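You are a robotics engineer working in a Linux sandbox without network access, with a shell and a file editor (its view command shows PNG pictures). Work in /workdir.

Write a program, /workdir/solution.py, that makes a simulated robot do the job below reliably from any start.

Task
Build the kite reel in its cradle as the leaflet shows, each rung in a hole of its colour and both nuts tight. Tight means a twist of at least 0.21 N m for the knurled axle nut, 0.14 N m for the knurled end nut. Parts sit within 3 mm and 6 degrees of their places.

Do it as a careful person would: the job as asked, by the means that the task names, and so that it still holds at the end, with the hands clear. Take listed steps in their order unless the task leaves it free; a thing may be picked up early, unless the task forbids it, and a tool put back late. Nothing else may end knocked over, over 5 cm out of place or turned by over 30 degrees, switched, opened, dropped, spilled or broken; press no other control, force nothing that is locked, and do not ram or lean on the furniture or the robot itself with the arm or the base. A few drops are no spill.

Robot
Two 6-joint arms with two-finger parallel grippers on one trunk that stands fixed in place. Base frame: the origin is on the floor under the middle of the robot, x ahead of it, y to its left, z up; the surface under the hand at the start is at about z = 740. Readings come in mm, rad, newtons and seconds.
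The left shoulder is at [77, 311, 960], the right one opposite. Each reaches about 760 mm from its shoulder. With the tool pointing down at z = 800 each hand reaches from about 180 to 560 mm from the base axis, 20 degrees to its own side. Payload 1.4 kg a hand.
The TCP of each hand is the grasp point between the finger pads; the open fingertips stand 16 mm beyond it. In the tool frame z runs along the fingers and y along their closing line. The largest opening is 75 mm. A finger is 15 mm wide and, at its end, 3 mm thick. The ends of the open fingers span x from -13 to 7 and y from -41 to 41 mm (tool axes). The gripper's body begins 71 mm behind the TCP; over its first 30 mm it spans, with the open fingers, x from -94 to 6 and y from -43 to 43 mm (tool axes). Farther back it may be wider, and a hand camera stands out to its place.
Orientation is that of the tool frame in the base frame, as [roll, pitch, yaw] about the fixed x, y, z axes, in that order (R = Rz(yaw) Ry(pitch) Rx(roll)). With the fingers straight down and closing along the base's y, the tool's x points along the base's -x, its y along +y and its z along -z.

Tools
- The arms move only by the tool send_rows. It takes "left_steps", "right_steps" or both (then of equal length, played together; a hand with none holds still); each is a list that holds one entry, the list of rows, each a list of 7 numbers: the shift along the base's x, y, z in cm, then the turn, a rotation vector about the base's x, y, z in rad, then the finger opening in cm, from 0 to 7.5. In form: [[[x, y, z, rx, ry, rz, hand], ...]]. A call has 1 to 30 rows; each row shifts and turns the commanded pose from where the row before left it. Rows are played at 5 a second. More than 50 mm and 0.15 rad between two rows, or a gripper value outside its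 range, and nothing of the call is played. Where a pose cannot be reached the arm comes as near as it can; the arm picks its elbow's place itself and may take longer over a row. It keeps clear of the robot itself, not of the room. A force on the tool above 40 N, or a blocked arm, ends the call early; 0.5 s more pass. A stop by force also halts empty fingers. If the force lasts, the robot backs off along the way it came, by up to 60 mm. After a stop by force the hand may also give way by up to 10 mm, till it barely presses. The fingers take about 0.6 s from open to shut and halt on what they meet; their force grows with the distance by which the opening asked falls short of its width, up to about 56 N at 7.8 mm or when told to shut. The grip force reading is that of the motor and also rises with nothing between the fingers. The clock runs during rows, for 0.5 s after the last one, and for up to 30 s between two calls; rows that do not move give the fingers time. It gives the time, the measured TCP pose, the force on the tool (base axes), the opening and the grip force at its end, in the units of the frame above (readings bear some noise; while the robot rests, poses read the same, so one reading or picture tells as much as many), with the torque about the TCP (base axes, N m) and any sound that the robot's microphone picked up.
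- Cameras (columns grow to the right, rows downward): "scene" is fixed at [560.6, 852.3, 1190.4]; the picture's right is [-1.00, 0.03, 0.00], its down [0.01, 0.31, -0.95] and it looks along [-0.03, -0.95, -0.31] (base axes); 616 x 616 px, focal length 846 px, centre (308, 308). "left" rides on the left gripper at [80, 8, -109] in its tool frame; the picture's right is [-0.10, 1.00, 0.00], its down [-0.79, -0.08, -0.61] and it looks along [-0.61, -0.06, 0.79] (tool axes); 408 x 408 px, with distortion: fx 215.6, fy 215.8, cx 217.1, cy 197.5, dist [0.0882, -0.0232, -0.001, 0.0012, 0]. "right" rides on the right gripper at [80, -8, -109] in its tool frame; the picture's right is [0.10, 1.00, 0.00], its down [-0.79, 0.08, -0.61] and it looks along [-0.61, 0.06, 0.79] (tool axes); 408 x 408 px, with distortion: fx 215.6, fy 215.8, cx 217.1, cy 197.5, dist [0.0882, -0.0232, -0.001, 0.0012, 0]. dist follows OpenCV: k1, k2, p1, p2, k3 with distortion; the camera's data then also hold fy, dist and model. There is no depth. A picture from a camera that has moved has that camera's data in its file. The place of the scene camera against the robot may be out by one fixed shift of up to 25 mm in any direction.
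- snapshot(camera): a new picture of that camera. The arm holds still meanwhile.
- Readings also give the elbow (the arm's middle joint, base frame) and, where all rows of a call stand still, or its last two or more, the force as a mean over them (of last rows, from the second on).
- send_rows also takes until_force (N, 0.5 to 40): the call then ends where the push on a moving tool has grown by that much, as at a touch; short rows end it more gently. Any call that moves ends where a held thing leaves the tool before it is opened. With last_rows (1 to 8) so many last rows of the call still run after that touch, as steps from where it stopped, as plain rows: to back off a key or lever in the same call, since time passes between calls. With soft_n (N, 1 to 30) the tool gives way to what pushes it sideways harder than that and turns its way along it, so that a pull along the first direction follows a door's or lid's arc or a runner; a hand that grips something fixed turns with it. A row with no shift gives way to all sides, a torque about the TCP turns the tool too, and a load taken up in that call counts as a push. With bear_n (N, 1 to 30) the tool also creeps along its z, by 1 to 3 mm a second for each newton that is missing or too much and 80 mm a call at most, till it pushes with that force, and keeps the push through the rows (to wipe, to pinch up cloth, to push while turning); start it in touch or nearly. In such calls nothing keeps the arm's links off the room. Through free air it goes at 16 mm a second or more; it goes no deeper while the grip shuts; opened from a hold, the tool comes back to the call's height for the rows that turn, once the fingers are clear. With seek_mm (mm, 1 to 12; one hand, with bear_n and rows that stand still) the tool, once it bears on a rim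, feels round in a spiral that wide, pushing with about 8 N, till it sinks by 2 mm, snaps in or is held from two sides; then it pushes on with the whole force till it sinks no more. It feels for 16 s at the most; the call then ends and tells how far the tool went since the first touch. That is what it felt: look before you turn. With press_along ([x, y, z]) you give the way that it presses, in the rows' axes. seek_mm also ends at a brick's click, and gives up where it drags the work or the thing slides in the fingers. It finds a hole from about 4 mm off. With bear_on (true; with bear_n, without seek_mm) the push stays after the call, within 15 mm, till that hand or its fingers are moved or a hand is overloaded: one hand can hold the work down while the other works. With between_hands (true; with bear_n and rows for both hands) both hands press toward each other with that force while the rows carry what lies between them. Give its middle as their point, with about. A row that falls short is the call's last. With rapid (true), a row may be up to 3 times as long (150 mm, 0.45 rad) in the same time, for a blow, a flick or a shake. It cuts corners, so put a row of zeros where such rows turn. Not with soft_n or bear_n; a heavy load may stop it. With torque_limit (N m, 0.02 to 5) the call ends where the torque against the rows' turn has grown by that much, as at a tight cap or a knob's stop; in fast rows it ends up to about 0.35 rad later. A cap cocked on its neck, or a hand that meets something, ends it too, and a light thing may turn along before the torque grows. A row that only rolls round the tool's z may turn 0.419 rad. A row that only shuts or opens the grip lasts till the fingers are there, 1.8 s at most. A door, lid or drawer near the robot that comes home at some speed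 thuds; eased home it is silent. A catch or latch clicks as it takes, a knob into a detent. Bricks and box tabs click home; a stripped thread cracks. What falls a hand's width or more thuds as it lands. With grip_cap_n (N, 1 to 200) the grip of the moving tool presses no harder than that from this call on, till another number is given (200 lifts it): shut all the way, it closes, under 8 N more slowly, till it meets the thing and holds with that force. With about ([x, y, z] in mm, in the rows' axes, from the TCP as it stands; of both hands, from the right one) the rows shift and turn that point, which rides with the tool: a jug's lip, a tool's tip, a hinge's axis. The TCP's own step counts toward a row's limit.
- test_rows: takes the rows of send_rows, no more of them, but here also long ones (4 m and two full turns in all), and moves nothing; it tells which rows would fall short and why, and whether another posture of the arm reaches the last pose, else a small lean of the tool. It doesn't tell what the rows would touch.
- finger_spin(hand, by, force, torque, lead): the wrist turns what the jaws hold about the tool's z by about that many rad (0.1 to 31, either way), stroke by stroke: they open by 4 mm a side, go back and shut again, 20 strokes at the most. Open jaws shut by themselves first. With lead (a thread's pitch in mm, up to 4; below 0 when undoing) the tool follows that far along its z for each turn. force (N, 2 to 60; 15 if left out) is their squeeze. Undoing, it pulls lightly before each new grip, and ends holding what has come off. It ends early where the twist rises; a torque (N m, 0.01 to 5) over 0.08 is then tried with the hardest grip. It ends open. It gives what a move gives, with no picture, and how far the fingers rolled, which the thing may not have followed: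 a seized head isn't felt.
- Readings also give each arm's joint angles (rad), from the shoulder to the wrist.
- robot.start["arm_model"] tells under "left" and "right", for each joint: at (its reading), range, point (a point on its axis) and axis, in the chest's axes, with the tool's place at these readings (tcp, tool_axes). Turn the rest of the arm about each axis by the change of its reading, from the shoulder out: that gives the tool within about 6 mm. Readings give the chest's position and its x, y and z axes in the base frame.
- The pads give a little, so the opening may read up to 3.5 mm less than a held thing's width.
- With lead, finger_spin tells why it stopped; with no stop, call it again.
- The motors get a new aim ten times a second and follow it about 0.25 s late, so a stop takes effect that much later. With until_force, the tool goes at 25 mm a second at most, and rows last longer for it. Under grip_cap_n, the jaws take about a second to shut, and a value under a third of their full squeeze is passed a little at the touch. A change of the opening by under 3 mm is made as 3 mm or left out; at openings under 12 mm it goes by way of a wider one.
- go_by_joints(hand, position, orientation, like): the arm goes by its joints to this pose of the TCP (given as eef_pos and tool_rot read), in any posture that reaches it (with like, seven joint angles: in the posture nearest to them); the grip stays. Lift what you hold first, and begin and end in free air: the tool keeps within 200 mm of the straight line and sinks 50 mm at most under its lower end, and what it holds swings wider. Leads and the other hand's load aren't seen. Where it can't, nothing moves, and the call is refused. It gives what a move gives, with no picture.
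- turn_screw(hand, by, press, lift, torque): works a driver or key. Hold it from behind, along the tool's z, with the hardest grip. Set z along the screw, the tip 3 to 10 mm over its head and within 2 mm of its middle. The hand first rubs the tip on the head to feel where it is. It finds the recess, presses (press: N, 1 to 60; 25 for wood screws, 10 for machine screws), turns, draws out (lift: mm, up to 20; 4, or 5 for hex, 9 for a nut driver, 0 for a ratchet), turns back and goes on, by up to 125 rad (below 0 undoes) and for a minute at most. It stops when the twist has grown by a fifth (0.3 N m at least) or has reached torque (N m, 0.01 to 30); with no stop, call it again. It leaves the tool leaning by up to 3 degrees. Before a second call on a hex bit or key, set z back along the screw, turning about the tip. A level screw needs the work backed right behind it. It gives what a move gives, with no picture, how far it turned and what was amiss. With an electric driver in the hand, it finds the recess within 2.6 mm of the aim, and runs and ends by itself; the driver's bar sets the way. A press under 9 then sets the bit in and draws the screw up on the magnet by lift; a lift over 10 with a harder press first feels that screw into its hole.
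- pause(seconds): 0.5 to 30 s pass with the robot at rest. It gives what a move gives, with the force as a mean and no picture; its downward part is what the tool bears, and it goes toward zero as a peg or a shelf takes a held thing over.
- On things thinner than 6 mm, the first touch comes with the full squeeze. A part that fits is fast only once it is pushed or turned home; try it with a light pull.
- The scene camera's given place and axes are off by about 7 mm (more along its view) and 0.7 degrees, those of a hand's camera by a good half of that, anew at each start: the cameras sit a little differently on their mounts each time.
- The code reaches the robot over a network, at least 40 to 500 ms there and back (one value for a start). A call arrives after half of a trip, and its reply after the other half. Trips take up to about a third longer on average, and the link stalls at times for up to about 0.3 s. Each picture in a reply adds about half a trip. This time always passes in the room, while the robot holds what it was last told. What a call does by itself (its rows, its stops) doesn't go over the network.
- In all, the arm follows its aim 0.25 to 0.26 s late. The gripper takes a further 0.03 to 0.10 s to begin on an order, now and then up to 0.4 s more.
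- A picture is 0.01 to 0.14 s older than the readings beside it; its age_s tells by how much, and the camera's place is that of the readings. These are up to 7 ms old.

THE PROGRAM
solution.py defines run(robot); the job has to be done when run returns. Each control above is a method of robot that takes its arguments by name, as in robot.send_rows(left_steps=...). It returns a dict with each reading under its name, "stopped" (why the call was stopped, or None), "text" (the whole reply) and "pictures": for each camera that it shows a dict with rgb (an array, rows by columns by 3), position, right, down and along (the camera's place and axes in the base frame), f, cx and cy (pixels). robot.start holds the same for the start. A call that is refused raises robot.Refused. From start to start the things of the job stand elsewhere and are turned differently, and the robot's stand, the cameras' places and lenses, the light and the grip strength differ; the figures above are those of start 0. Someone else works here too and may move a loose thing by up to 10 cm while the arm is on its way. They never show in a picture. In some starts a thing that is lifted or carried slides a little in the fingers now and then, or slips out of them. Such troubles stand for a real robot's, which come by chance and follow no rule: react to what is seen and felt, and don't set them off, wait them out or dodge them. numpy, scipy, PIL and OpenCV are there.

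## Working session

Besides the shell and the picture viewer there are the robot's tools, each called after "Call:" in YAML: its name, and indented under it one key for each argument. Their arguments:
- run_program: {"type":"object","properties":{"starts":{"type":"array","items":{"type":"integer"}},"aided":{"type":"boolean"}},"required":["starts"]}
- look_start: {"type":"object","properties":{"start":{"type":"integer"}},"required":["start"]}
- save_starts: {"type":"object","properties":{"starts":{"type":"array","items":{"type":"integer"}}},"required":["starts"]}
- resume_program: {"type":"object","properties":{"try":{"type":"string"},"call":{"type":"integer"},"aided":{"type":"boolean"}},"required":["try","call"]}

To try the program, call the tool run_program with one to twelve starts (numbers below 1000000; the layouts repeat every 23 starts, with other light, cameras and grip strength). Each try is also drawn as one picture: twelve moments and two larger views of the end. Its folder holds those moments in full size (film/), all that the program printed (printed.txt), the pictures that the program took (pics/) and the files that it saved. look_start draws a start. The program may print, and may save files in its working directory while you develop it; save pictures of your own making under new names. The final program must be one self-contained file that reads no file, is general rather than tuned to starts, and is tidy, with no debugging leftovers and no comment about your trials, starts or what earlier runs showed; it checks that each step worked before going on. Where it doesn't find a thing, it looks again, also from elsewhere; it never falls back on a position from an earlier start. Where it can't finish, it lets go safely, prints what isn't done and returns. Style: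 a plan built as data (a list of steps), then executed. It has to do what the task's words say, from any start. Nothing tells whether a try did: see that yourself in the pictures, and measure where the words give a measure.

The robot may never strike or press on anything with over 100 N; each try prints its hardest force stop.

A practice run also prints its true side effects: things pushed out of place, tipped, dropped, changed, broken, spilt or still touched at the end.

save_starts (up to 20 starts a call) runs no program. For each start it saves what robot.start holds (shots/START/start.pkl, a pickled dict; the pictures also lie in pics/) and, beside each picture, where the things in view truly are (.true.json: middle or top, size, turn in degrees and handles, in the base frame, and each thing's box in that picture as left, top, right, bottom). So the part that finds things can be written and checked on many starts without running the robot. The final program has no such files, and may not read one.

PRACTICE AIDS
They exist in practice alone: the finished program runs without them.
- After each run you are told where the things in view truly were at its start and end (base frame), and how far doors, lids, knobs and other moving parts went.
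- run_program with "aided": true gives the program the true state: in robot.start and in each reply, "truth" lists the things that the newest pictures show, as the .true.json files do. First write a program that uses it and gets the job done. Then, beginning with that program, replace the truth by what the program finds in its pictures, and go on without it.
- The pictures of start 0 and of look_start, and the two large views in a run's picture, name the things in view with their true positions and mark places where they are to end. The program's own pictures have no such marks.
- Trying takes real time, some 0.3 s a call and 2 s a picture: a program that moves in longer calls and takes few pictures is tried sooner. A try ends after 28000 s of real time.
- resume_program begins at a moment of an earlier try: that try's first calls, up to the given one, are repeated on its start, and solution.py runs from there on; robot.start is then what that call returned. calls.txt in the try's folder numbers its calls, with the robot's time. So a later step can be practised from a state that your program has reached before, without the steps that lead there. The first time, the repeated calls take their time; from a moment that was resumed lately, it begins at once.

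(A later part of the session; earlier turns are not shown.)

Call:
run_program:
  starts: [155,178,201,224,96,195]
  aided: true

```text
start 155: the program ran to its end; ended at 504 s after 170 calls; force stops 0; side effects: none; picture: runs/036_start155/film.png
truly, at the start (base frame, mm): red rung middle [503.0, 191.0, 782.0], turned -101.0 degrees; green rung middle [495.0, 150.0, 782.0], turned -101.0 degrees; red rung middle [480.0, 67.0, 782.0], turned -101.0 degrees; green rung middle [535.0, 100.0, 782.0], turned -101.0 degrees; red rung middle [543.0, 141.0, 782.0], turned -101.0 degrees; green rung middle [488.0, 109.0, 782.0], turned -101.0 degrees; red rung middle [527.0, 59.0, 782.0], turned -101.0 degrees; green rung middle [550.0, 182.0, 782.0], turned -101.0 degrees; top cheek middle [704.0, -313.0, 752.0], turned 164.0 degrees; hub tube middle [625.0, 91.0, 765.0], turned -101.0 degrees; steel washer middle [509.0, -265.0, 757.0], turned -100.0 degrees; finger guard middle [751.0, 50.0, 757.0], turned -65.0 degrees; rubber sleeve middle [622.0, 26.0, 775.0], turned -11.0 degrees; nylon washer middle [492.0, -364.0, 757.0], turned -100.0 degrees; knurled axle nut middle [764.0, -73.0, 747.0], turned -103.0 degrees; knurled end nut middle [466.0, -179.0, 749.0], turned -16.0 degrees
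truly, at the end (base frame, mm): red rung middle [503.0, 191.0, 782.0], turned -101.0 degrees; green rung middle [495.0, 150.0, 782.0], turned -101.0 degrees; red rung middle [480.0, 67.0, 782.0], turned -101.0 degrees; green rung middle [535.0, 100.0, 782.0], turned -101.0 degrees; red rung middle [543.0, 141.0, 782.0], turned -101.0 degrees; green rung middle [488.0, 109.0, 782.0], turned -101.0 degrees; red rung middle [527.0, 59.0, 782.0], turned -101.0 degrees; green rung middle [550.0, 182.0, 782.0], turned -101.0 degrees; top cheek middle [704.0, -313.0, 752.0], turned 164.0 degrees; hub tube middle [625.0, 91.0, 765.0], turned -101.0 degrees; steel washer middle [509.0, -265.0, 757.0], turned -100.0 degrees; finger guard middle [751.0, 50.0, 757.0], turned -65.0 degrees; rubber sleeve middle [623.0, 25.0, 775.0], turned -3.0 degrees; nylon washer middle [492.0, -364.0, 757.0], turned -100.0 degrees; knurled axle nut middle [730.0, -214.0, 747.0], turned 23.0 degrees; knurled end nut middle [466.0, -179.0, 749.0], turned -16.0 degrees
Stopped: . Not done: fit the hub tube; fit the red rung in hole 6; fit the green rung in hole 7; fit the green rung in hole 5; fit the red rung in hole 0; fit the red rung in hole 4; fit the green rung in hole 1; fit the green rung in hole 3; fit the red rung in hole 2; fit the top cheek; fit the steel washer; fit the axle nut; tighten the axle nut; fit the finger guard; fit the rubber sleeve; fit the nylon washer; fit the end nut; tighten the end nut.
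calls 170 cpu 144 last step 0

start 178: the program ran to its end; ended at 570 s after 196 calls; force stops 0; side effects: none; picture: runs/036_start178/film.png
truly, at the start (base frame, mm): red rung middle [503.0, 191.0, 782.0], turned -101.0 degrees; green rung middle [495.0, 150.0, 782.0], turned -101.0 degrees; red rung middle [480.0, 67.0, 782.0], turned -101.0 degrees; green rung middle [535.0, 100.0, 782.0], turned -101.0 degrees; red rung middle [543.0, 141.0, 782.0], turned -101.0 degrees; green rung middle [488.0, 109.0, 782.0], turned -101.0 degrees; red rung middle [527.0, 59.0, 782.0], turned -101.0 degrees; green rung middle [550.0, 182.0, 782.0], turned -101.0 degrees; top cheek middle [704.0, -313.0, 752.0], turned 164.0 degrees; hub tube middle [625.0, 91.0, 765.0], turned -101.0 degrees; steel washer middle [509.0, -265.0, 757.0], turned -100.0 degrees; finger guard middle [751.0, 50.0, 757.0], turned -65.0 degrees; rubber sleeve middle [622.0, 26.0, 775.0], turned -11.0 degrees; nylon washer middle [492.0, -364.0, 757.0], turned -100.0 degrees; knurled axle nut middle [764.0, -73.0, 747.0], turned -103.0 degrees; knurled end nut middle [466.0, -179.0, 749.0], turned -16.0 degrees
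truly, at the end (base frame, mm): red rung middle [503.0, 191.0, 782.0], turned -101.0 degrees; green rung middle [495.0, 150.0, 782.0], turned -101.0 degrees; red rung middle [480.0, 67.0, 782.0], turned -101.0 degrees; green rung middle [535.0, 100.0, 782.0], turned -101.0 degrees; red rung middle [543.0, 141.0, 782.0], turned -101.0 degrees; green rung middle [488.0, 109.0, 782.0], turned -101.0 degrees; red rung middle [527.0, 59.0, 782.0], turned -101.0 degrees; green rung middle [550.0, 182.0, 782.0], turned -101.0 degrees; top cheek middle [714.0, -328.0, 752.0], turned 176.0 degrees; hub tube middle [625.0, 92.0, 765.0], turned -102.0 degrees; steel washer middle [509.0, -265.0, 757.0], turned -100.0 degrees; finger guard middle [687.0, 42.0, 747.0], turned -65.0 degrees; rubber sleeve middle [599.0, 52.0, 754.0], turned 115.0 degrees; nylon washer middle [492.0, -364.0, 757.0], turned -100.0 degrees; knurled axle nut middle [744.0, -181.0, 747.0], turned -27.0 degrees; knurled end nut middle [466.0, -179.0, 749.0], turned -16.0 degrees
Stopped: . Not done: fit the hub tube; fit the red rung in hole 4; fit the green rung in hole 5; fit the green rung in hole 3; fit the red rung in hole 6; fit the red rung in hole 2; fit the green rung in hole 7; fit the green rung in hole 1; fit the red rung in hole 0; fit the top cheek; fit the steel washer; fit the axle nut; tighten the axle nut; fit the finger guard; fit the rubber sleeve; fit the nylon washer; fit the end nut; tighten the end nut.
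calls 196 cpu 142 last step 0

start 201: the program ran to its end; ended at 440 s after 164 calls; force stops 0; side effects: none; picture: runs/036_start201/film.png
truly, at the start (base frame, mm): red rung middle [503.0, 191.0, 782.0], turned -101.0 degrees; green rung middle [495.0, 150.0, 782.0], turned -101.0 degrees; red rung middle [480.0, 67.0, 782.0], turned -101.0 degrees; green rung middle [535.0, 100.0, 782.0], turned -101.0 degrees; red rung middle [543.0, 141.0, 782.0], turned -101.0 degrees; green rung middle [488.0, 109.0, 782.0], turned -101.0 degrees; red rung middle [527.0, 59.0, 782.0], turned -101.0 degrees; green rung middle [550.0, 182.0, 782.0], turned -101.0 degrees; top cheek middle [704.0, -313.0, 752.0], turned 164.0 degrees; hub tube middle [625.0, 91.0, 765.0], turned -101.0 degrees; steel washer middle [509.0, -265.0, 757.0], turned -100.0 degrees; finger guard middle [751.0, 50.0, 757.0], turned -65.0 degrees; rubber sleeve middle [622.0, 26.0, 775.0], turned -11.0 degrees; nylon washer middle [492.0, -364.0, 757.0], turned -100.0 degrees; knurled axle nut middle [764.0, -73.0, 747.0], turned -103.0 degrees; knurled end nut middle [466.0, -179.0, 749.0], turned -16.0 degrees
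truly, at the end (base frame, mm): red rung middle [503.0, 191.0, 782.0], turned -101.0 degrees; green rung middle [495.0, 150.0, 782.0], turned -101.0 degrees; red rung middle [480.0, 67.0, 782.0], turned -101.0 degrees; green rung middle [535.0, 100.0, 782.0], turned -101.0 degrees; red rung middle [543.0, 141.0, 782.0], turned -101.0 degrees; green rung middle [488.0, 109.0, 782.0], turned -101.0 degrees; red rung middle [527.0, 59.0, 782.0], turned -101.0 degrees; green rung middle [550.0, 182.0, 782.0], turned -101.0 degrees; top cheek middle [704.0, -313.0, 752.0], turned 164.0 degrees; hub tube middle [625.0, 91.0, 765.0], turned -101.0 degrees; steel washer middle [509.0, -265.0, 757.0], turned -100.0 degrees; finger guard middle [751.0, 50.0, 757.0], turned -65.0 degrees; rubber sleeve middle [627.0, 29.0, 775.0], turned -10.0 degrees; nylon washer middle [492.0, -364.0, 757.0], turned -100.0 degrees; knurled axle nut middle [746.0, -195.0, 747.0], turned -41.0 degrees; knurled end nut middle [466.0, -179.0, 749.0], turned -16.0 degrees
Stopped: . Not done: fit the hub tube; fit the red rung in hole 6; fit the green rung in hole 5; fit the green rung in hole 7; fit the red rung in hole 4; fit the red rung in hole 0; fit the green rung in hole 3; fit the green rung in hole 1; fit the red rung in hole 2; fit the top cheek; fit the steel washer; fit the axle nut; tighten the axle nut; fit the finger guard; fit the rubber sleeve; fit the nylon washer; fit the end nut; tighten the end nut.
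calls 164 cpu 129 last step 0

start 224: the program ran to its end; ended at 369 s after 150 calls; force stops 0; side effects: none; picture: runs/036_start224/film.png
truly, at the start (base frame, mm): red rung middle [503.0, 191.0, 782.0], turned -101.0 degrees; green rung middle [495.0, 150.0, 782.0], turned -101.0 degrees; red rung middle [480.0, 67.0, 782.0], turned -101.0 degrees; green rung middle [535.0, 100.0, 782.0], turned -101.0 degrees; red rung middle [543.0, 141.0, 782.0], turned -101.0 degrees; green rung middle [488.0, 109.0, 782.0], turned -101.0 degrees; red rung middle [527.0, 59.0, 782.0], turned -101.0 degrees; green rung middle [550.0, 182.0, 782.0], turned -101.0 degrees; top cheek middle [704.0, -313.0, 752.0], turned 164.0 degrees; hub tube middle [625.0, 91.0, 765.0], turned -101.0 degrees; steel washer middle [509.0, -265.0, 757.0], turned -100.0 degrees; finger guard middle [751.0, 50.0, 757.0], turned -65.0 degrees; rubber sleeve middle [622.0, 26.0, 775.0], turned -11.0 degrees; nylon washer middle [492.0, -364.0, 757.0], turned -100.0 degrees; knurled axle nut middle [764.0, -73.0, 747.0], turned -103.0 degrees; knurled end nut middle [466.0, -179.0, 749.0], turned -16.0 degrees
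truly, at the end (base frame, mm): red rung middle [503.0, 191.0, 782.0], turned -101.0 degrees; green rung middle [495.0, 150.0, 782.0], turned -101.0 degrees; red rung middle [480.0, 67.0, 782.0], turned -101.0 degrees; green rung middle [535.0, 100.0, 782.0], turned -101.0 degrees; red rung middle [543.0, 141.0, 782.0], turned -101.0 degrees; green rung middle [488.0, 109.0, 782.0], turned -101.0 degrees; red rung middle [527.0, 59.0, 782.0], turned -101.0 degrees; green rung middle [550.0, 182.0, 782.0], turned -101.0 degrees; top cheek middle [704.0, -313.0, 752.0], turned 164.0 degrees; hub tube middle [625.0, 91.0, 765.0], turned -101.0 degrees; steel washer middle [509.0, -265.0, 757.0], turned -100.0 degrees; finger guard middle [751.0, 50.0, 757.0], turned -65.0 degrees; rubber sleeve middle [588.0, -291.0, 754.0], turned -111.0 degrees; nylon washer middle [492.0, -364.0, 757.0], turned -100.0 degrees; knurled axle nut middle [729.0, -193.0, 747.0], turned -81.0 degrees; knurled end nut middle [466.0, -179.0, 749.0], turned -16.0 degrees
TROUBLE gather the far parts the rubber sleeve slipped out of the fingers
Stopped: . Not done: gather the far parts; fit the hub tube; fit the red rung in hole 4; fit the green rung in hole 5; fit the green rung in hole 3; fit the red rung in hole 6; fit the red rung in hole 2; fit the green rung in hole 7; fit the green rung in hole 1; fit the red rung in hole 0; fit the top cheek; fit the steel washer; fit the axle nut; tighten the axle nut; fit the finger guard; fit the rubber sleeve; fit the nylon washer; fit the end nut; tighten the end nut.
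calls 150 cpu 115 last step -1

start 96: the program ran to its end; ended at 237 s after 101 calls; force stops 0; side effects: none; picture: runs/036_start96/film.png
truly, at the start (base frame, mm): red rung middle [442.0, 316.0, 782.0], turned -106.0 degrees; green rung middle [431.0, 276.0, 782.0], turned -106.0 degrees; red rung middle [407.0, 195.0, 782.0], turned -106.0 degrees; green rung middle [465.0, 222.0, 782.0], turned -106.0 degrees; red rung middle [477.0, 263.0, 782.0], turned -106.0 degrees; green rung middle [419.0, 236.0, 782.0], turned -106.0 degrees; red rung middle [453.0, 182.0, 782.0], turned -106.0 degrees; green rung middle [488.0, 303.0, 782.0], turned -106.0 degrees; top cheek middle [637.0, -147.0, 752.0], turned -177.0 degrees; hub tube middle [702.0, 28.0, 765.0], turned 101.0 degrees; steel washer middle [432.0, -111.0, 757.0], turned -89.0 degrees; finger guard middle [703.0, 226.0, 757.0], turned -91.0 degrees; rubber sleeve middle [386.0, 391.0, 775.0], turned -11.0 degrees; nylon washer middle [434.0, -211.0, 757.0], turned -89.0 degrees; knurled axle nut middle [748.0, -43.0, 747.0], turned 0.0 degrees; knurled end nut middle [515.0, -265.0, 749.0], turned -61.0 degrees
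truly, at the end (base frame, mm): red rung middle [442.0, 316.0, 782.0], turned -106.0 degrees; green rung middle [431.0, 276.0, 782.0], turned -106.0 degrees; red rung middle [403.0, -42.0, 747.0], turned 40.0 degrees; green rung middle [465.0, 222.0, 782.0], turned -106.0 degrees; red rung middle [477.0, 263.0, 782.0], turned -106.0 degrees; green rung middle [419.0, 236.0, 782.0], turned -106.0 degrees; red rung middle [453.0, 182.0, 782.0], turned -106.0 degrees; green rung middle [488.0, 303.0, 782.0], turned -106.0 degrees; top cheek middle [637.0, -147.0, 752.0], turned -177.0 degrees; hub tube middle [702.0, 28.0, 765.0], turned 101.0 degrees; steel washer middle [432.0, -111.0, 757.0], turned -89.0 degrees; finger guard middle [703.0, 226.0, 757.0], turned -91.0 degrees; rubber sleeve middle [386.0, 391.0, 775.0], turned -11.0 degrees; nylon washer middle [434.0, -211.0, 757.0], turned -89.0 degrees; knurled axle nut middle [699.0, -36.0, 747.0], turned -47.0 degrees; knurled end nut middle [515.0, -265.0, 749.0], turned -61.0 degrees
Stopped: . Not done: fit the hub tube; fit the red rung in hole 4; fit the green rung in hole 5; fit the green rung in hole 3; fit the red rung in hole 6; fit the red rung in hole 2; fit the green rung in hole 7; fit the green rung in hole 1; fit the red rung in hole 0; fit the top cheek; fit the steel washer; fit the axle nut; tighten the axle nut; fit the finger guard; fit the rubber sleeve; fit the nylon washer; fit the end nut; tighten the end nut.
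calls 101 cpu 52 last step 0

start 195: the program ran to its end; ended at 245 s after 100 calls; force stops 0; side effects: none; picture: runs/036_start195/film.png
truly, at the start (base frame, mm): red rung middle [549.0, 361.0, 782.0], turned -111.0 degrees; green rung middle [535.0, 321.0, 782.0], turned -111.0 degrees; red rung middle [505.0, 243.0, 782.0], turned -111.0 degrees; green rung middle [565.0, 265.0, 782.0], turned -111.0 degrees; red rung middle [580.0, 304.0, 782.0], turned -111.0 degrees; green rung middle [520.0, 282.0, 782.0], turned -111.0 degrees; red rung middle [550.0, 226.0, 782.0], turned -111.0 degrees; green rung middle [594.0, 344.0, 782.0], turned -111.0 degrees; top cheek middle [709.0, -192.0, 752.0], turned 87.0 degrees; hub tube middle [721.0, 265.0, 773.0], turned -96.0 degrees; steel washer middle [526.0, -82.0, 757.0], turned -104.0 degrees; finger guard middle [740.0, 197.0, 757.0], turned -91.0 degrees; rubber sleeve middle [471.0, 93.0, 775.0], turned -117.0 degrees; nylon washer middle [502.0, -179.0, 757.0], turned -104.0 degrees; knurled axle nut middle [749.0, -50.0, 747.0], turned 48.0 degrees; knurled end nut middle [468.0, -136.0, 755.0], turned -66.0 degrees
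truly, at the end (base frame, mm): red rung middle [549.0, 361.0, 782.0], turned -111.0 degrees; green rung middle [535.0, 321.0, 782.0], turned -111.0 degrees; red rung middle [505.0, 243.0, 782.0], turned -111.0 degrees; green rung middle [565.0, 265.0, 782.0], turned -111.0 degrees; red rung middle [580.0, 304.0, 782.0], turned -111.0 degrees; green rung middle [520.0, 282.0, 782.0], turned -111.0 degrees; red rung middle [550.0, 226.0, 782.0], turned -111.0 degrees; green rung middle [594.0, 344.0, 782.0], turned -111.0 degrees; top cheek middle [709.0, -192.0, 752.0], turned 87.0 degrees; hub tube middle [721.0, 265.0, 773.0], turned -96.0 degrees; steel washer middle [526.0, -82.0, 757.0], turned -104.0 degrees; finger guard middle [740.0, 197.0, 757.0], turned -91.0 degrees; rubber sleeve middle [472.0, 96.0, 775.0], turned -121.0 degrees; nylon washer middle [502.0, -179.0, 757.0], turned -104.0 degrees; knurled axle nut middle [670.0, -90.0, 747.0], turned 72.0 degrees; knurled end nut middle [468.0, -136.0, 755.0], turned -66.0 degrees
Stopped: . Not done: fit the hub tube; fit the red rung in hole 6; fit the green rung in hole 7; fit the green rung in hole 5; fit the red rung in hole 0; fit the red rung in hole 4; fit the green rung in hole 1; fit the green rung in hole 3; fit the red rung in hole 2; fit the top cheek; fit the steel washer; fit the axle nut; tighten the axle nut; fit the finger guard; fit the rubber sleeve; fit the nylon washer; fit the end nut; tighten the end nut.
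calls 100 cpu 42 last step 0
```

```bash
cd /workdir && cat /tmp/d6.py && sed -i 's/035_/036_/g' /tmp/d6.py && python /tmp/d6.py 2>&1 | cut -c1-220 | head -100; for s in 178 224 96; do echo == $s; cat runs/036_start$s/printed.txt | cut -c1-200 | head; done
```

```text
src=open('/workdir/dev/ev.py').read(); exec(src[:src.index('def show')])
for s in (155,178,201):
    r=Run('035_start%d'%s); print(s)
    for e in r.ev:
        if e['what']=='take': print('  take',e['n0'],e['n'],e['hand'],e['name'],'grasp',place(e['grasp']),'tilt %.0f'%np.degrees(tilt_of(inverse(e['grasp'])@turn(X,np.pi))),'gap',e['gap'])
        if e['what']=='found': print('  found',e['n0'],e['n'],place(e['was']),[(n,place(p),round(np.degrees(tilt_of(p)))) for n,p in e['parts']])
        if e['what']=='drag':
            print('  drag',e['n0'],e['n'],e['hand'],e['pull'],'tools',place(e['tools'][0]),place(e['tools'][-1]))
            for n in range(e['n0']+1,e['n']+1):
                if r.log[n][0]=='send_rows' and e['hand']+'_steps' in r.log[n][1]: print('      ',n,len(r.log[n][1][e['hand']+'_steps'][0]),place(r.tool(n,e['hand'])),r.log[n][2][e['hand']+'_force'],'bend %.0f'%np.degrees(r.model[e['hand']].solve(r.tool(n,e['hand']))[0][2]))
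155
  take 65 73 left rubber sleeve grasp [23.9  0.  30.9] tilt 53 gap 26.9
  drag 73 79 left [-14.9 -47.7   0. ] tools [754.3  19.8 791.3] [739.4 -28.  791.3]
       74 20 [727.3  25.  840. ] [-0.3, -1.0, -0.3] bend 49
       76 5 [753.7  24.3 810.7] [-2.3, 1.0, -0.9] bend 34
       77 2 [752.5  24.7 807.2] [-1.9, 0.8, 0.6] bend 33
       78 18 [738.1 -23.2 791.2] [-1.7, 0.5, 1.4] bend 28
       79 4 [737.  -23.9 822.3] [2.5, 0.2, -1.4] bend 30
  found 79 88 [785.5 -83.7 747. ] [('axle nut', array([785.5, -83.7, 747. ]), 0)]
  drag 88 95 left [-19.4 -46.1   0. ] tools [763.2  15.8 790.4] [743.8 -30.3 790.4]
       89 30 [725.8  24.7 842.1] [-4.7, 1.3, 1.1] bend 50
       90 4 [736.9  20.2 836.3] [-2.8, 1.0, 0.8] bend 44
       92 5 [763.4  15.3 810.1] [-2.8, 1.1, -0.3] bend 23
       93 2 [762.9  17.5 807.2] [-1.7, 0.4, -1.0] bend 23
       94 18 [744.1 -30.2 793.4] [-4.8, 2.3, 1.3] bend 21
       95 4 [742.5 -30.4 826.2] [-4.6, 2.1, 1.3] bend 24
  found 95 104 [784.6 -93.9 747. ] [('axle nut', array([784.6, -93.9, 747. ]), 0)]
  found 109 116 [636.9  20.1 775. ] [('rubber sleeve', array([636.9,  20.1, 775. ]), 0)]
  take 116 129 right rubber sleeve grasp [16.8  0.  35.5] tilt 41 gap 25.7
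  drag 129 136 right [ -32.6 -126.1    0. ] tools [755.  -86.8 808.4] [ 733.6 -209.3  815.2]
       130 30 [ 733.8 -103.6  851.9] [-2.3, -0.3, 0.4] bend 39
       131 1 [ 733.8 -103.6  851.9] [-2.5, -0.9, 0.3] bend 39
       133 4 [753.  -84.3 830.8] [2.5, -0.3, 0.1] bend 22
       134 2 [752.4 -86.9 825.5] [3.4, 0.8, -0.8] bend 23
       135 25 [ 730.3 -210.1  809.8] [1.0, 0.4, -0.9] bend 29
       136 4 [ 730.  -210.5  842. ] [1.7, -0.1, -0.9] bend 27
  found 136 143 [ 793.  -155.5  747. ] [('axle nut', array([ 793. , -155.5,  747. ]), 0)]
  drag 143 148 right [-65.  -64.5   0. ] tools [ 774.5 -142.3  809.3] [ 721.1 -204.2  815.9]
       144 28 [ 745.7 -150.4  852.4] [1.2, -0.1, -0.1] bend 47
       146 5 [ 772.9 -139.6  827.9] [-5.8, -0.8, 0.8] bend 27
       147 18 [ 719.5 -202.8  813.3] [1.6, 1.5, -0.3] bend 53
       148 4 [ 719.1 -204.   848.7] [3.5, 0.9, -0.7] bend 51
  found 148 155 [ 747.9 -219.   747. ] [('axle nut', array([ 747.9, -219. ,  747. ]), 0)]
  found 162 170 [637.9  19.1 775. ] [('rubber sleeve', array([637.9,  19.1, 775. ]), 0)]
178
  take 67 75 left rubber sleeve grasp [22.6  0.  30.3] tilt 53 gap 26.3
  drag 75 81 left [-15.1 -47.7   0. ] tools [754.9  19.3 792.1] [739.9 -28.4 792.1]
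       76 19 [726.2  21.4 840.7] [-1.9, -0.1, 0.2] bend 49
       78 5 [755.9  21.  812.6] [-3.6, 1.8, 1.0] bend 30
       79 2 [753.8  21.8 807.6] [1.8, -1.4, -1.7] bend 31
       80 18 [741.2 -25.9 795.9] [-6.1, 2.7, 2.5] bend 25
       81 4 [739.7 -26.4 826. ] [3.4, -1.0, -1.2] bend 27
  found 81 90 [787. -81. 747.] [('axle nut', array([787., -81., 747.]), 0)]
  drag 90 96 left [-17.4 -46.9   0. ] tools [761.3  12.8 792.6] [744.  -34.1 792.6]
       91 30 [721.6  18.6 843.9] [-5.1, 1.5, 0.8] bend 51
       92 4 [732.3  14.8 837.1] [-3.5, 1.0, 0.5] bend 45
       94 5 [758.8  12.  810.8] [-5.9, 1.7, 1.4] bend 27
       95 18 [743.1 -37.2 793. ] [-2.7, 1.8, 1.2] bend 18
       96 4 [740.7 -37.  822.6] [2.9, -1.3, -0.9] bend 22
  found 96 105 [787.9 -92.2 747. ] [('axle nut', array([787.9, -92.2, 747. ]), 0)]
  drag 105 111 left [-20.5 -45.6   0. ] tools [767.2   5.1 790.8] [746.7 -40.5 790.8]
       106 30 [718.3  16.5 848.8] [-4.0, 1.2, 0.5] bend 53
       107 5 [739.    8.8 836.4] [-2.2, 1.1, 0.3] bend 41
       109 5 [764.6   3.6 809.1] [-3.0, 0.9, 0.3] bend 18
       110 18 [744.3 -44.4 788.1] [-5.3, 2.3, 1.9] bend 12
       111 4 [744.7 -45.1 821.4] [1.4, -1.6, -1.2] bend 16
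  found 111 120 [ 786.6 -105.7  747. ] [('axle nut', array([ 786.6, -105.7,  747. ]), 0)]
  found 125 133 [639.3  21.7 775. ] [('rubber sleeve', array([639.3,  21.7, 775. ]), 0)]
  take 133 141 right rubber sleeve grasp [22.9  0.  30.6] tilt 53 gap 26.3
  drag 141 147 right [ -58.6 -114.3    0. ] tools [761.8 -93.3 808.7] [ 714.5 -204.2  815.4]
       142 30 [ 742.3 -114.2  852.1] [-1.8, 0.3, 0.0] bend 38
       144 5 [757.7 -93.6 812.6] [5.8, 1.2, -2.1] bend 14
       145 3 [765.8 -91.6 845.1] [-5.8, -1.9, 1.3] bend 17
       146 28 [ 713.3 -205.5  808.6] [0.5, 0.7, -0.8] bend 43
       147 4 [ 712.4 -205.7  844.6] [1.3, 0.4, -0.9] bend 43
  found 147 154 [ 792.8 -139.6  747. ] [('axle nut', array([ 792.8, -139.6,  747. ]), 0)]
  drag 154 160 right [-64.8 -80.4   0. ] tools [ 775.6 -122.   810.4] [ 735.  -196.4  820. ]
       155 29 [ 748.  -136.3  849. ] [-2.5, -0.1, 0.7] bend 49
       157 4 [ 774.  -120.5  831.5] [0.9, 0.2, -0.6] bend 31
       158 2 [ 772.7 -119.5  827.7] [1.8, -0.4, 0.1] bend 31
       159 18 [ 733.3 -195.   819.9] [3.5, -0.1, 0.4] bend 33
       160 4 [ 731.9 -196.3  851.5] [0.9, 0.7, -1.5] bend 30
  found 160 167 [ 761.  -183.7  747. ] [('axle nut', array([ 761. , -183.7,  747. ]), 0)]
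  found 174 182 [614.9  47.4 753.6] [('rubber sleeve', array([614.9,  47.4, 753.6]), 90)]
  drag 182 189 left [-88.9 -15.2 -15. ] tools [770.4  49.1 771.1] [685.9  32.5 759.4]
       183 1 [ 284.1  392.8 1029.1] [0.4, -1.1, -0.3] bend 92
       184 30 [743.7  58.5 818.3] [-3.1, 0.8, 0.9] bend 47
       185 2 [743.7  58.4 818.6] [-3.8, 1.5, 0.6] bend 47
       187 6 [770.1  52.1 775.6] [-3.4, 0.6, 0.7] bend 24
       188 18 [696.6  32.9 759.6] [3.7, -0.3, 2.9] bend 43
       189 4 [684.1  36.3 779.1] [0.3, -0.5, -3.0] bend 44
  found 189 196 [707.8  37.7 742.5] [('finger guard', array([707.8,  37.7, 742.5]), 0)]
201
  take 64 72 left rubber sleeve grasp [23.4  0.  31. ] tilt 53 gap 26.2
  drag 72 78 left [-14.1 -48.    0. ] tools [752.2  25.1 790.7] [738.2 -22.9 790.7]
       73 22 [725.   26.9 836.5] [-4.7, 1.2, 0.5] bend 51
       75 5 [752.6  27.  812.6] [-2.6, 2.0, 1.4] bend 35
       76 2 [752.3  26.4 810.7] [-2.6, 0.6, 0.3] bend 34
       77 18 [739.8 -23.  792. ] [-4.1, 3.0, 1.4] bend 27
       78 4 [737.9 -23.8 822.3] [3.3, -1.0, -1.1] bend 29
  found 78 87 [786.5 -85.4 747. ] [('axle nut', array([786.5, -85.4, 747. ]), 0)]
  drag 87 94 left [-13.6 -48.1   0. ] tools [760.2  15.4 790.4] [746.6 -32.7 790.4]
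       88 30 [724.3  24.7 842.5] [-4.3, 1.6, 1.0] bend 51
       89 4 [734.9  20.5 835.7] [-2.1, 1.0, 0.6] bend 45
       91 5 [758.9  15.7 811. ] [-3.4, 1.4, 0.1] bend 28
       92 2 [760.   16.1 810.5] [-2.9, 1.6, 0.7] bend 27
       93 18 [750.4 -31.5 791.3] [-1.9, 1.7, 1.3] bend 12
       94 4 [748.4 -31.7 821.5] [2.3, -0.4, -1.5] bend 17
  found 94 101 [785.3 -98.9 747. ] [('axle nut', array([785.3, -98.9, 747. ]), 0)]
  found 106 113 [639.6  23.7 775. ] [('rubber sleeve', array([639.6,  23.7, 775. ]), 0)]
== 178
Stopped: . Not done: fit the hub tube; fit the red rung in hole 4; fit the green rung in hole 5; fit the green rung in hole 3; fit the red rung in hole 6; fit the red rung in hole 2; fit the green run
calls 196 cpu 142 last step 0
== 224
TROUBLE gather the far parts the rubber sleeve slipped out of the fingers
Stopped: . Not done: gather the far parts; fit the hub tube; fit the red rung in hole 4; fit the green rung in hole 5; fit the green rung in hole 3; fit the red rung in hole 6; fit the red rung in hol
calls 150 cpu 115 last step -1
== 96
Stopped: . Not done: fit the hub tube; fit the red rung in hole 4; fit the green rung in hole 5; fit the green rung in hole 3; fit the red rung in hole 6; fit the red rung in hole 2; fit the green run
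calls 101 cpu 52 last step 0
```

View /workdir/runs/036_start178/film.png

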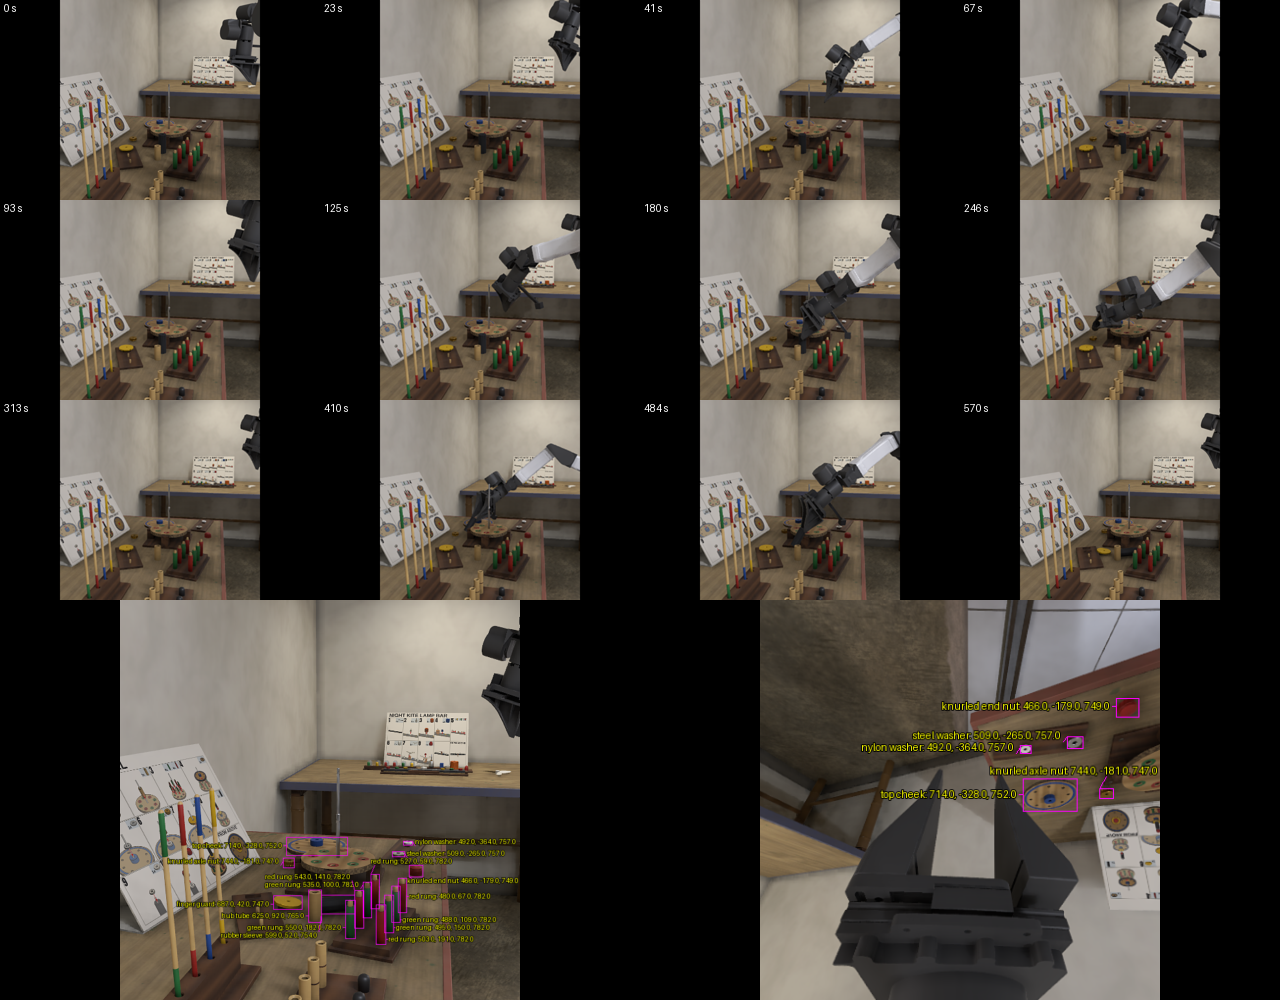

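```bash
cd /workdir && echo '{}' > dev/cfg.json && sh tools/build.sh && rm -rf /tmp/src_037 && cp -r src /tmp/src_037 && cp solution.py /tmp/solution_037.py && python -m pyflakes solution.py 2>&1 | head; cat src/00_head.py src/70_grips.py src/80_plan.py src/90_run.py
```

```text
2264 solution.py
python3.13: No module named pyflakes
"""Builds the kite reel in its cradle."""
from contextlib import suppress
from copy import copy
from dataclasses import dataclass
from functools import partial
from itertools import chain, islice, product

import cv2
import numpy as np
from numpy import radians as rad
from numpy.linalg import norm
from scipy.optimize import least_squares
from scipy.sparse.csgraph import dijkstra
from scipy.spatial import ConvexHull
from scipy.spatial.transform import Rotation




# ----------------------------------------------------------------------------
# Choosing grips
# ----------------------------------------------------------------------------
LEAST_ROOM = 1.8
HEADINGS = turn(Z, rad(np.arange(0, 360, 5)))
HOVER = (30, 33)
RETREAT = (55, 8)
STROKE_STEP = rad(7.5)
NUDGE = 50.0


@dataclass
class Seat:
    """Where a part is to rest, the heights over that at which it may catch, and the marks of the reel to steer by."""
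    pose: np.ndarray
    snags: list
    marks: list

    @property
    def rise(self):
        return self.snags[0]


@dataclass
class Choice:
    """A way to take a part: with which arm, the tool's pose in the part's frame, and how wide to open."""
    cost: float
    arm: Arm
    part: Part
    grip: np.ndarray
    opening: float


def grip_pose(kind, tilt, bite, lead):
    tool = leaning(0, rad(tilt))
    return shift(-lead, 0, kind.height / 2 - bite - carry(tool, FINGER.corners)[:, 2].min()) @ tool


def grips(kind, tilts, bites, leads):
    """Grips in the kind's own frame, each with a cost for being less liked, the cheapest first."""
    ranked = [(i + 3 * j + k, grip_pose(kind, tilt, bite, lead))
              for (i, tilt), (j, bite), (k, lead) in product(enumerate(tilts), enumerate(bites), enumerate(leads))]
    return sorted(ranked, key=lambda entry: entry[0])


def lifting_grips(kind, pose):
    """Ranked grips that need only lift a part. One that lies on its side is also taken across its middle or an end."""
    ranked = grips(kind, kind.tilts, kind.bites, kind.leads)
    if not on_its_side(pose):
        return ranked + grips(kind, (35, 20, 5), kind.bites[:2], (4,)) + grips(kind, (72, 77, 82), (10,), (12,))
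    tools = leaning(0, rad([90, 110, 70, 130, 50, 143]))
    too_deep = carry(tools, FINGER.corners)[..., 0].max(-1) - kind.radius + 2.5
    tools = tools @ shift(2, 0, -(too_deep + 2 * tools[:, 0, 0]) / tools[:, 0, 2])
    return ranked + [(k + 3 * abs(end), shift(0, 0, 0.26 * kind.height * end) @ tool) for end in (0, 1, -1) for k, tool in enumerate(tools)]


def release_height(kind, grip):
    """How far above its seat a part is let go, so that the fingers stay clear of what it will rest on."""
    return max(0.0, 0.5 - kind.height / 2 - carry(grip, FINGER.corners)[:, 2].min())


def way_in(tools):
    """The poses that a hand passes to take a part and lift it."""
    return np.stack([drawn(tools, *way) for way in ((0, 0), (0, 6), (12, 16), HOVER, (0, 30))], -3)


def way_down(tools, rise):
    """The poses that a hand passes to lower a part and leave it."""
    heights = np.linspace(0, rise + 10, int(rise / 35) + 3)
    return np.stack([drawn(tools, 0, up) for up in heights] + [drawn(tools, *RETREAT)], -3)


def strain(arm, ways, cloud, opening, with_load=False):
    """For each way through tool poses, how tight, awkward and stretched it is; infinite where the arm can't follow it."""
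    q, possible = arm.model.solve(ways)
    able, cost = possible.all(-1), np.full(len(ways), np.inf)
    solids = arm.solids() if with_load else hand_solids(arm.hand, opening)
    if able.any():
        able[able] = arm.clearance(q[able, 0], cloud, solids) > LEAST_ROOM
    if able.any():
        q = q[able]
        room = arm.clearance(q.reshape(-1, 6), cloud, solids).reshape(q.shape[:2])
        tight = np.where(room > LEAST_ROOM, np.maximum(12 - room, 0) ** 2 / 12, np.inf).mean(1)
        awkward = 2 * (q[..., 4] ** 2).max(1) + 40 * np.maximum(0.15 - arm.model.to_limits(q).min(1), 0)
        cost[able] = tight + awkward + 0.45 / q[..., 2].min(1) ** 2
    return cost


def seating_costs(arm, kind, grip, seat, cloud):
    """The tool's pose on letting go and its strain, for each heading."""
    tools = drawn(seat.pose @ HEADINGS @ grip, 0, release_height(kind, grip))
    return tools, strain(arm, way_down(tools, seat.rise), cloud, kind.width + 12)


def blindness(arm, tools, part, screens):
    """A cost for each tool pose from which other parts hide this one from the hand's camera."""
    eyes = place(np.stack([tools, drawn(tools, *HOVER)]) @ arm.model.mount).reshape(-1, 3)
    near = [solid for solid in screens if solid.distance(place(part.pose)) < 170]
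    hidden = np.any([solid.hides(eyes, place(part.pose), 2.0) for solid in near] + [np.zeros(len(eyes), bool)], 0)
    return 4 * hidden.reshape(2, -1).sum(0)


def repeats(shop, tools):
    """How often grips much like these have been tried before."""
    return sum((norm(place(tools) - place(tried), axis=-1) < 20) & (norm((tools - tried)[..., :3, :3], axis=(-2, -1)) < 0.37)
               for tried in shop.tried)


def choose(shop, parts, seat=None, ranked=None, arms=None):
    """The easiest way to take one of the parts to the seat, or without a seat just to lift it; None if there is none."""
    kind, arms, best, lowest_cost = parts[0].kind, arms or shop.arms, None, np.inf
    if ranked is None:
        ranked = grips(kind, kind.tilts, kind.bites, kind.leads) if seat else lifting_grips(kind, parts[0].pose)
    clouds = {(arm, part): shop.cloud(arm, part) for arm in arms for part in parts}
    screens = {part: shop.screens(part) for part in parts}
    for (rank, grip), arm in product(ranked, arms):
        onward = None if seat else 0.0
        for part in parts:
            lying = on_its_side(part.pose)
            flips = (0, np.pi) if lying and kind.reversible else (0,)
            for (narrow, spare), flip in product(enumerate((18, 10, 6) if lying else (18, 10)), flips):
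                if rank + 2 * narrow + (2 if onward is None else np.min(onward)) > lowest_cost:
                    continue
                options = turn(X, flip) @ HEADINGS @ grip
                cost = rank + 2 * narrow + strain(arm, way_in(part.pose @ options), clouds[arm, part], kind.width + spare)
                if cost.min() >= lowest_cost:
                    continue
                if onward is None:
                    onward = seating_costs(arm, kind, grip, seat, clouds[arm, part])[1]
                    onward = np.tile(onward.reshape(kind.turns, -1).min(0), kind.turns)
                cost += onward + blindness(arm, part.pose @ options, part, screens[part]) + 10 * repeats(shop, part.pose @ options)
                if cost.min() < lowest_cost:
                    lowest_cost = cost.min()
                    best = Choice(lowest_cost, arm, part, options[cost.argmin()], kind.width + spare)
    return best


def handy(shop, kind, seat, pose):
    """Whether a part of that kind could be taken to the seat if it lay at that pose."""
    part, later = Part(kind, pose), copy(shop)
    later.parts = [other for other in shop.parts if other.fitted or other.kind is not kind] + [part]
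    return choose(later, [part], seat) is not None


def choose_strokes(shop, nut, travel):
    """The arm and its poses in the nut's frame for turning it clockwise, from the start of a stroke to its end."""
    best, headings = (np.inf, None, None), turn(Z, STROKE_STEP * np.arange(48))
    for arm, (rank, tilt) in product(shop.arms, enumerate((68, 62, 56))):
        options = headings @ grip_pose(nut.kind, tilt, nut.kind.bites[0] + 1, 4.5)
        tools = nut.pose @ options
        ways = np.stack([tools, drawn(tools, 0, -travel), drawn(tools, *HOVER)], -3)
        cost = strain(arm, ways, shop.cloud(arm, nut), nut.kind.width + 12)
        for count in range(6, 15, 2):
            strokes = (np.arange(len(tools))[:, None] - np.arange(count + 1)) % len(tools)
            total = cost[strokes].max(1) + 0.7 * rank + 90 / count
            if total.min() < best[0]:
                best = (total.min(), arm, options[strokes[total.argmin()]])
    return best[1:]


@dataclass
class Drag:
    """A way to pull a flat part along: the tool's poses and how far the part goes."""
    arm: Arm
    part: Part
    tools: np.ndarray
    pull: np.ndarray


def touching(arm, spot, ahead, flat):
    """Tool poses with the shut fingertips on the spot, or the foot of the load, which must not lean far ahead.

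    A load that may lie flat reaches farther."""
    spans = ((-40, 40), (55, 90), (-90, 90) if flat else (-50, 50)) if arm.load else ((-60, 60), (40, 70), (-105, 105))
    sway, tilt, roll = (rad(RANDOM.uniform(*span, 15000 if flat else 6000)) for span in spans)
    tools = leaning(arm.bearing(spot) + sway, tilt, roll)
    if not arm.load:
        tips = carry(tools, np.vstack([finger.corners[:6] for finger in hand_solids(arm.hand, 0)[:2]]))
        return shift(spot - tips[np.arange(len(tips)), tips[..., 2].argmin(1)]) @ tools
    held = tools @ arm.grasp
    slope = held[:, :3, 2] / held[:, 2:3, 2]
    sunk = held[:, 2, 3] - carry(held, np.vstack([solid.corners for solid in arm.load.solids(np.eye(4))]))[..., 2].min(1)
    feet = place(held) - slope * (sunk[:, None] - 6) - [0, 0, 6]
    return (shift(spot - feet) @ tools)[(slope @ ahead < 0.47) & (norm(slope, axis=1) < (2.3 if flat else 1.4))]


def pulling(arm, spot, pull, cloud, flat):
    """The easiest tool poses that take the tip from the spot along the pull, or None. The hand may rear up on the way."""
    def cost_of(ways):
        lean = 1 - np.abs((ways[:, 1] @ arm.grasp)[:, 2, 2]) if arm.load else 0
        return strain(arm, ways, cloud, 0, with_load=bool(arm.load)) + (8 if flat else 40) * lean

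    tools = touching(arm, spot, unit(pull * [1, 1, 0]), flat)
    cost = cost_of(np.stack([shift(pull * flat) @ tools, drawn(tools, 0, 20 if arm.load else 8), drawn(tools, *HOVER)], -3))
    tools = tools[np.argsort(cost)[:min(40, np.isfinite(cost).sum())]]
    share, facing = np.linspace(0, 1, 8), turn(Z, arm.bearing(spot))
    swings = facing @ turn(Y, np.outer(rad([0, 10, 20]), share)) @ inverse(facing)
    moves = shift(spot + np.outer(share, pull * [1, 1, 0])) @ swings @ shift(-spot)
    ways = (moves[:, None] @ tools[:, None]).reshape(-1, len(share), 4, 4)
    cost = cost_of(np.concatenate([drawn(ways[:, -1:], 0, pull[2]), ways, drawn(ways[:, -1:], 0, 25)], 1))
    return shift(0, 0, share * pull[2]) @ ways[cost.argmin()] if np.isfinite(cost).any() else None


def pulling_spots(arm, part, ahead):
    """Where a load is put behind a part. Fingertips press behind its middle, so that it tips late at an edge."""
    kind, middle = part.kind, place(part.pose)
    if arm.load:
        return [middle + [0, 0, 4.5 - kind.height / 2] - (kind.radius + arm.load.kind.radius + 6) * ahead]
    return middle + [0, 0, kind.drums[0].high] - kind.radius * np.outer([0.55, 0.3, 0.05], ahead)


def choose_drag(shop, part, arms, will_do):
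    """A way to pull a flat part to a bare spot that will do, or None. With a rake, the far arm only nudges it that way."""
    kind, middle = part.kind, place(part.pose)
    pulls = GRID[::3, ::3].reshape(-1, 3) + [0, 0, kind.height / 2 - 8] - middle
    spare = shop.bench.room(shop.standing(part))[::3, ::3].ravel() - kind.radius
    usable = (spare > 3) & (norm(pulls, axis=1) > 48) & (norm(pulls, axis=1) < 150)
    pulls, cramped = pulls[usable], np.maximum(25 - spare[usable], 0)
    raised = shop.bench.cradle | (shop.bench.ours > 0) & (bed_of(part) == BENCH)
    in_the_way = np.vstack([other.points() for other in shop.standing(part)] + [GRID[raised]])
    in_the_way = in_the_way[in_the_way[:, 2] < middle[2] + kind.height] - middle
    for arm in sorted(arms, key=lambda arm: norm(middle - place(arm.model.base))):
        taker = shop.nearest(middle) if arm.load else arm
        cloud, out = shop.cloud(arm, part), norm((middle + pulls - place(taker.model.base))[:, :2], axis=1)
        remote = np.where(out < 710, norm(pulls, axis=1) + 2 * cramped + 3 * np.maximum(out - 650, 0), np.inf)
        while np.isfinite(remote).any():
            pull = pulls[remote.argmin()]
            remote[norm(pulls - pull, axis=1) < 20] = np.inf
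            if norm((in_the_way - np.linspace(0.2, 1, 9)[:, None, None] * pull)[..., :2], axis=-1).min() < kind.radius:
                continue
            way = pull if arm is taker else NUDGE * unit(pull)
            ways = (pulling(arm, spot, way, cloud, arm is not taker) for spot in pulling_spots(arm, part, unit(pull * [1, 1, 0])))
            tools = next((tools for tools in ways if tools is not None), None)
            if tools is not None and will_do(shift(middle + pull)):
                return Drag(arm, part, tools, way)
    return None


def choose_rake(shop, part, will_do):
    """A way for an arm, the nearer if it can, to take a long part by its end and pull a flat one with it, or None."""
    near = shop.nearest(place(part.pose))
    for arm, tilts, kind in product((near, shop.other(near)), ((53, 58, 63), (35, 42)), (SLEEVE, *RUNGS.values())):
        choice = shop.loose(kind) and choose(shop, shop.loose(kind), None, grips(kind, tilts, (14, 18), (11, 7)), [arm])
        if choice:
            later, holding = copy(shop), copy(arm)
            holding.load, holding.grasp, holding.gap = choice.part, inverse(choice.grip), kind.width
            later.arms = [holding, shop.other(arm)]
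            if choose_drag(later, part, [holding], will_do):
                return choice
    return None


# ----------------------------------------------------------------------------
# The plan
# ----------------------------------------------------------------------------
ATTEMPTS = 7


@dataclass
class Fit:
    """Puts a part on the axle or into a hole, its middle at that height over the bottom cheek."""
    kind: Kind
    height: float
    hole: int = None
    begun: bool = False

    def __str__(self):
        return f"fit the {self.kind.name}" + ("" if self.hole is None else f" in hole {self.hole}")

    def seat(self, disc):
        foot = DISC_TOP + self.height - self.kind.height / 2
        if self.hole is not None:
            return Seat(disc @ shift(HOLES[self.hole] + [0, 0, self.height]), [DISC_TOP - foot], RINGS)
        snags = [level - foot for level in (AXLE_TOP, AXLE_SHOULDER, PIN_TOP) if level > foot + 4 and (level != PIN_TOP or self.kind is CHEEK)]
        return Seat(disc @ shift(0, 0, self.height), snags or [AXLE_TOP - foot], SLEEVED_AXLE if foot > AXLE_TOP - 20 else AXLE)

    def fetch(self, shop, seat):
        """Takes a loose part of the kind in a way that suits the seat; returns the arm and the part."""
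        if not shop.loose(self.kind):
            raise Lost(f"no {self.kind.name} is to be seen")
        choice = choose(shop, shop.loose(self.kind), seat)
        if choice is None:
            bring_near(shop, shop.loose(self.kind)[0], partial(handy, shop, self.kind, seat))
            choice = choose(shop, shop.loose(self.kind), seat)
        if choice is None:
            raise Trouble(f"no arm can bring the {self.kind.name} to its place")
        take(shop, choice)
        return choice.arm, choice.part

    def do(self, shop):
        """On a repeat, a part that is missing from the bench is first looked for in the seat."""
        seat = self.seat(shop.disc)
        part = Part(self.kind, seat.pose, fitted=True)
        if self.begun and self.kind in shop.missing() and sits(shop, part, shop.inspect(place(seat.pose)), sure=0.4):
            return shop.parts.append(part)
        arm, part = self.fetch(shop, seat)
        self.begun = True
        try:
            put(shop, arm, seat)
            part.fitted = sits(shop, part, [each.look() for each in shop.arms if each is arm or seat.marks is not RINGS])
        except Lost as trouble:
            print(f"Looking for it, as {trouble}.")
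            part.pose = seat.pose
        shop.park(shop.other(arm))
        shop.park(arm)
        part.fitted = part.fitted or sits(shop, part, shop.inspect(place(seat.pose)), sure=0.36)
        if not part.fitted:
            raise Lost(f"the {self.kind.name} does not sit in its place")


@dataclass
class Tighten:
    """Turns a nut down its thread to about that height, till it takes that twist from fingers with that squeeze."""
    kind: Kind
    height: float
    pitch: float
    twist: float
    squeeze: float

    def __str__(self):
        return f"tighten the {self.kind.name}"

    def do(self, shop):
        nut = next(part for part in shop.parts if part.kind is self.kind)
        tight = tighten(shop, nut, self)
        for arm in shop.arms:
            shop.park(arm)
        if not tight:
            raise Trouble(f"the {self.kind.name} does not get tight")


@dataclass
class Gather:
    """Brings parts nearer while the reel is still low, where they would be out of reach at their turn."""
    fits: list

    def __str__(self):
        return "gather the far parts"

    def do(self, shop):
        for k, fit in enumerate(self.fits):
            later = copy(shop)
            later.parts = [part for part in shop.parts if all(part.kind is not done.kind for done in self.fits[:k])]
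            later.parts += [Part(done.kind, done.seat(shop.disc).pose, True) for done in self.fits[:k]]
            for part in shop.loose(fit.kind) if fit.hole is None else ():
                suits = partial(handy, later, fit.kind, fit.seat(shop.disc))
                if not suits(part.pose):
                    bring_near(shop, part, suits)


def make_plan(disc):
    """The leaflet's steps. The far holes come first, as the hand has to pass over the near ones."""
    holes = np.argsort(-carry(disc, HOLES)[:, 0])
    steps = [
        Fit(HUB, 25.0),
        *(Fit(RUNGS[HOLE_COLOURS[hole]], 24.3, hole) for hole in holes),
        Fit(CHEEK, 61.0),
        Fit(STEEL, 74.3),
        Fit(AXLE_NUT, 90.3),
        Tighten(AXLE_NUT, 83.3, pitch=1.25, twist=0.27, squeeze=50),
        Fit(GUARD, 92.8),
        Fit(SLEEVE, 130.3),
        Fit(NYLON, 167.3),
        Fit(END_NUT, 186.3),
        Tighten(END_NUT, 180.3, pitch=1.0, twist=0.185, squeeze=42),
    ]
    return [Gather([step for step in steps if isinstance(step, Fit)]), *steps]


def stand_down(shop):
    """Sets down what is held and parks both arms. One may have to wait for the other to get out of its way."""
    first, second = sorted(shop.arms, key=lambda arm: arm.load is not None)
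    with suppress(Trouble):
        shop.park(first)
    for arm in (second, first):
        if arm.load:
            set_down(shop, arm)
        shop.park(arm)


def carry_out(shop, step):
    """Does a step; after trouble it clears the hands, looks over the bench anew where that may help and tries again."""
    in_doubt = False
    for attempt in range(ATTEMPTS):
        try:
            if attempt:
                stand_down(shop)
            if in_doubt:
                shop.survey_again()
            return step.do(shop)
        except Trouble as trouble:
            print(f"Could not {step} yet: {trouble}.")
            in_doubt = not isinstance(trouble, Unhandy)
    if not isinstance(step, Gather):
        raise Trouble(f"{ATTEMPTS} tries to {step} failed")
    stand_down(shop)


def run(robot):
    shop, to_do = Workshop(robot), ["find the reel and its parts"]
    try:
        for arm in shop.arms:
            shop.park(arm)
        for arm in shop.arms:
            shop.calibrate_arm(arm)
        shop.take_stock()
        to_do = make_plan(shop.disc)
        while to_do:
            carry_out(shop, to_do[0])
            del to_do[0]
        print("The reel is built.")
    except Exception as trouble:
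        print(f"Stopped: {trouble}. Not done: {'; '.join(map(str, to_do))}.")
        with suppress(Trouble, robot.Refused):
            stand_down(shop)
```

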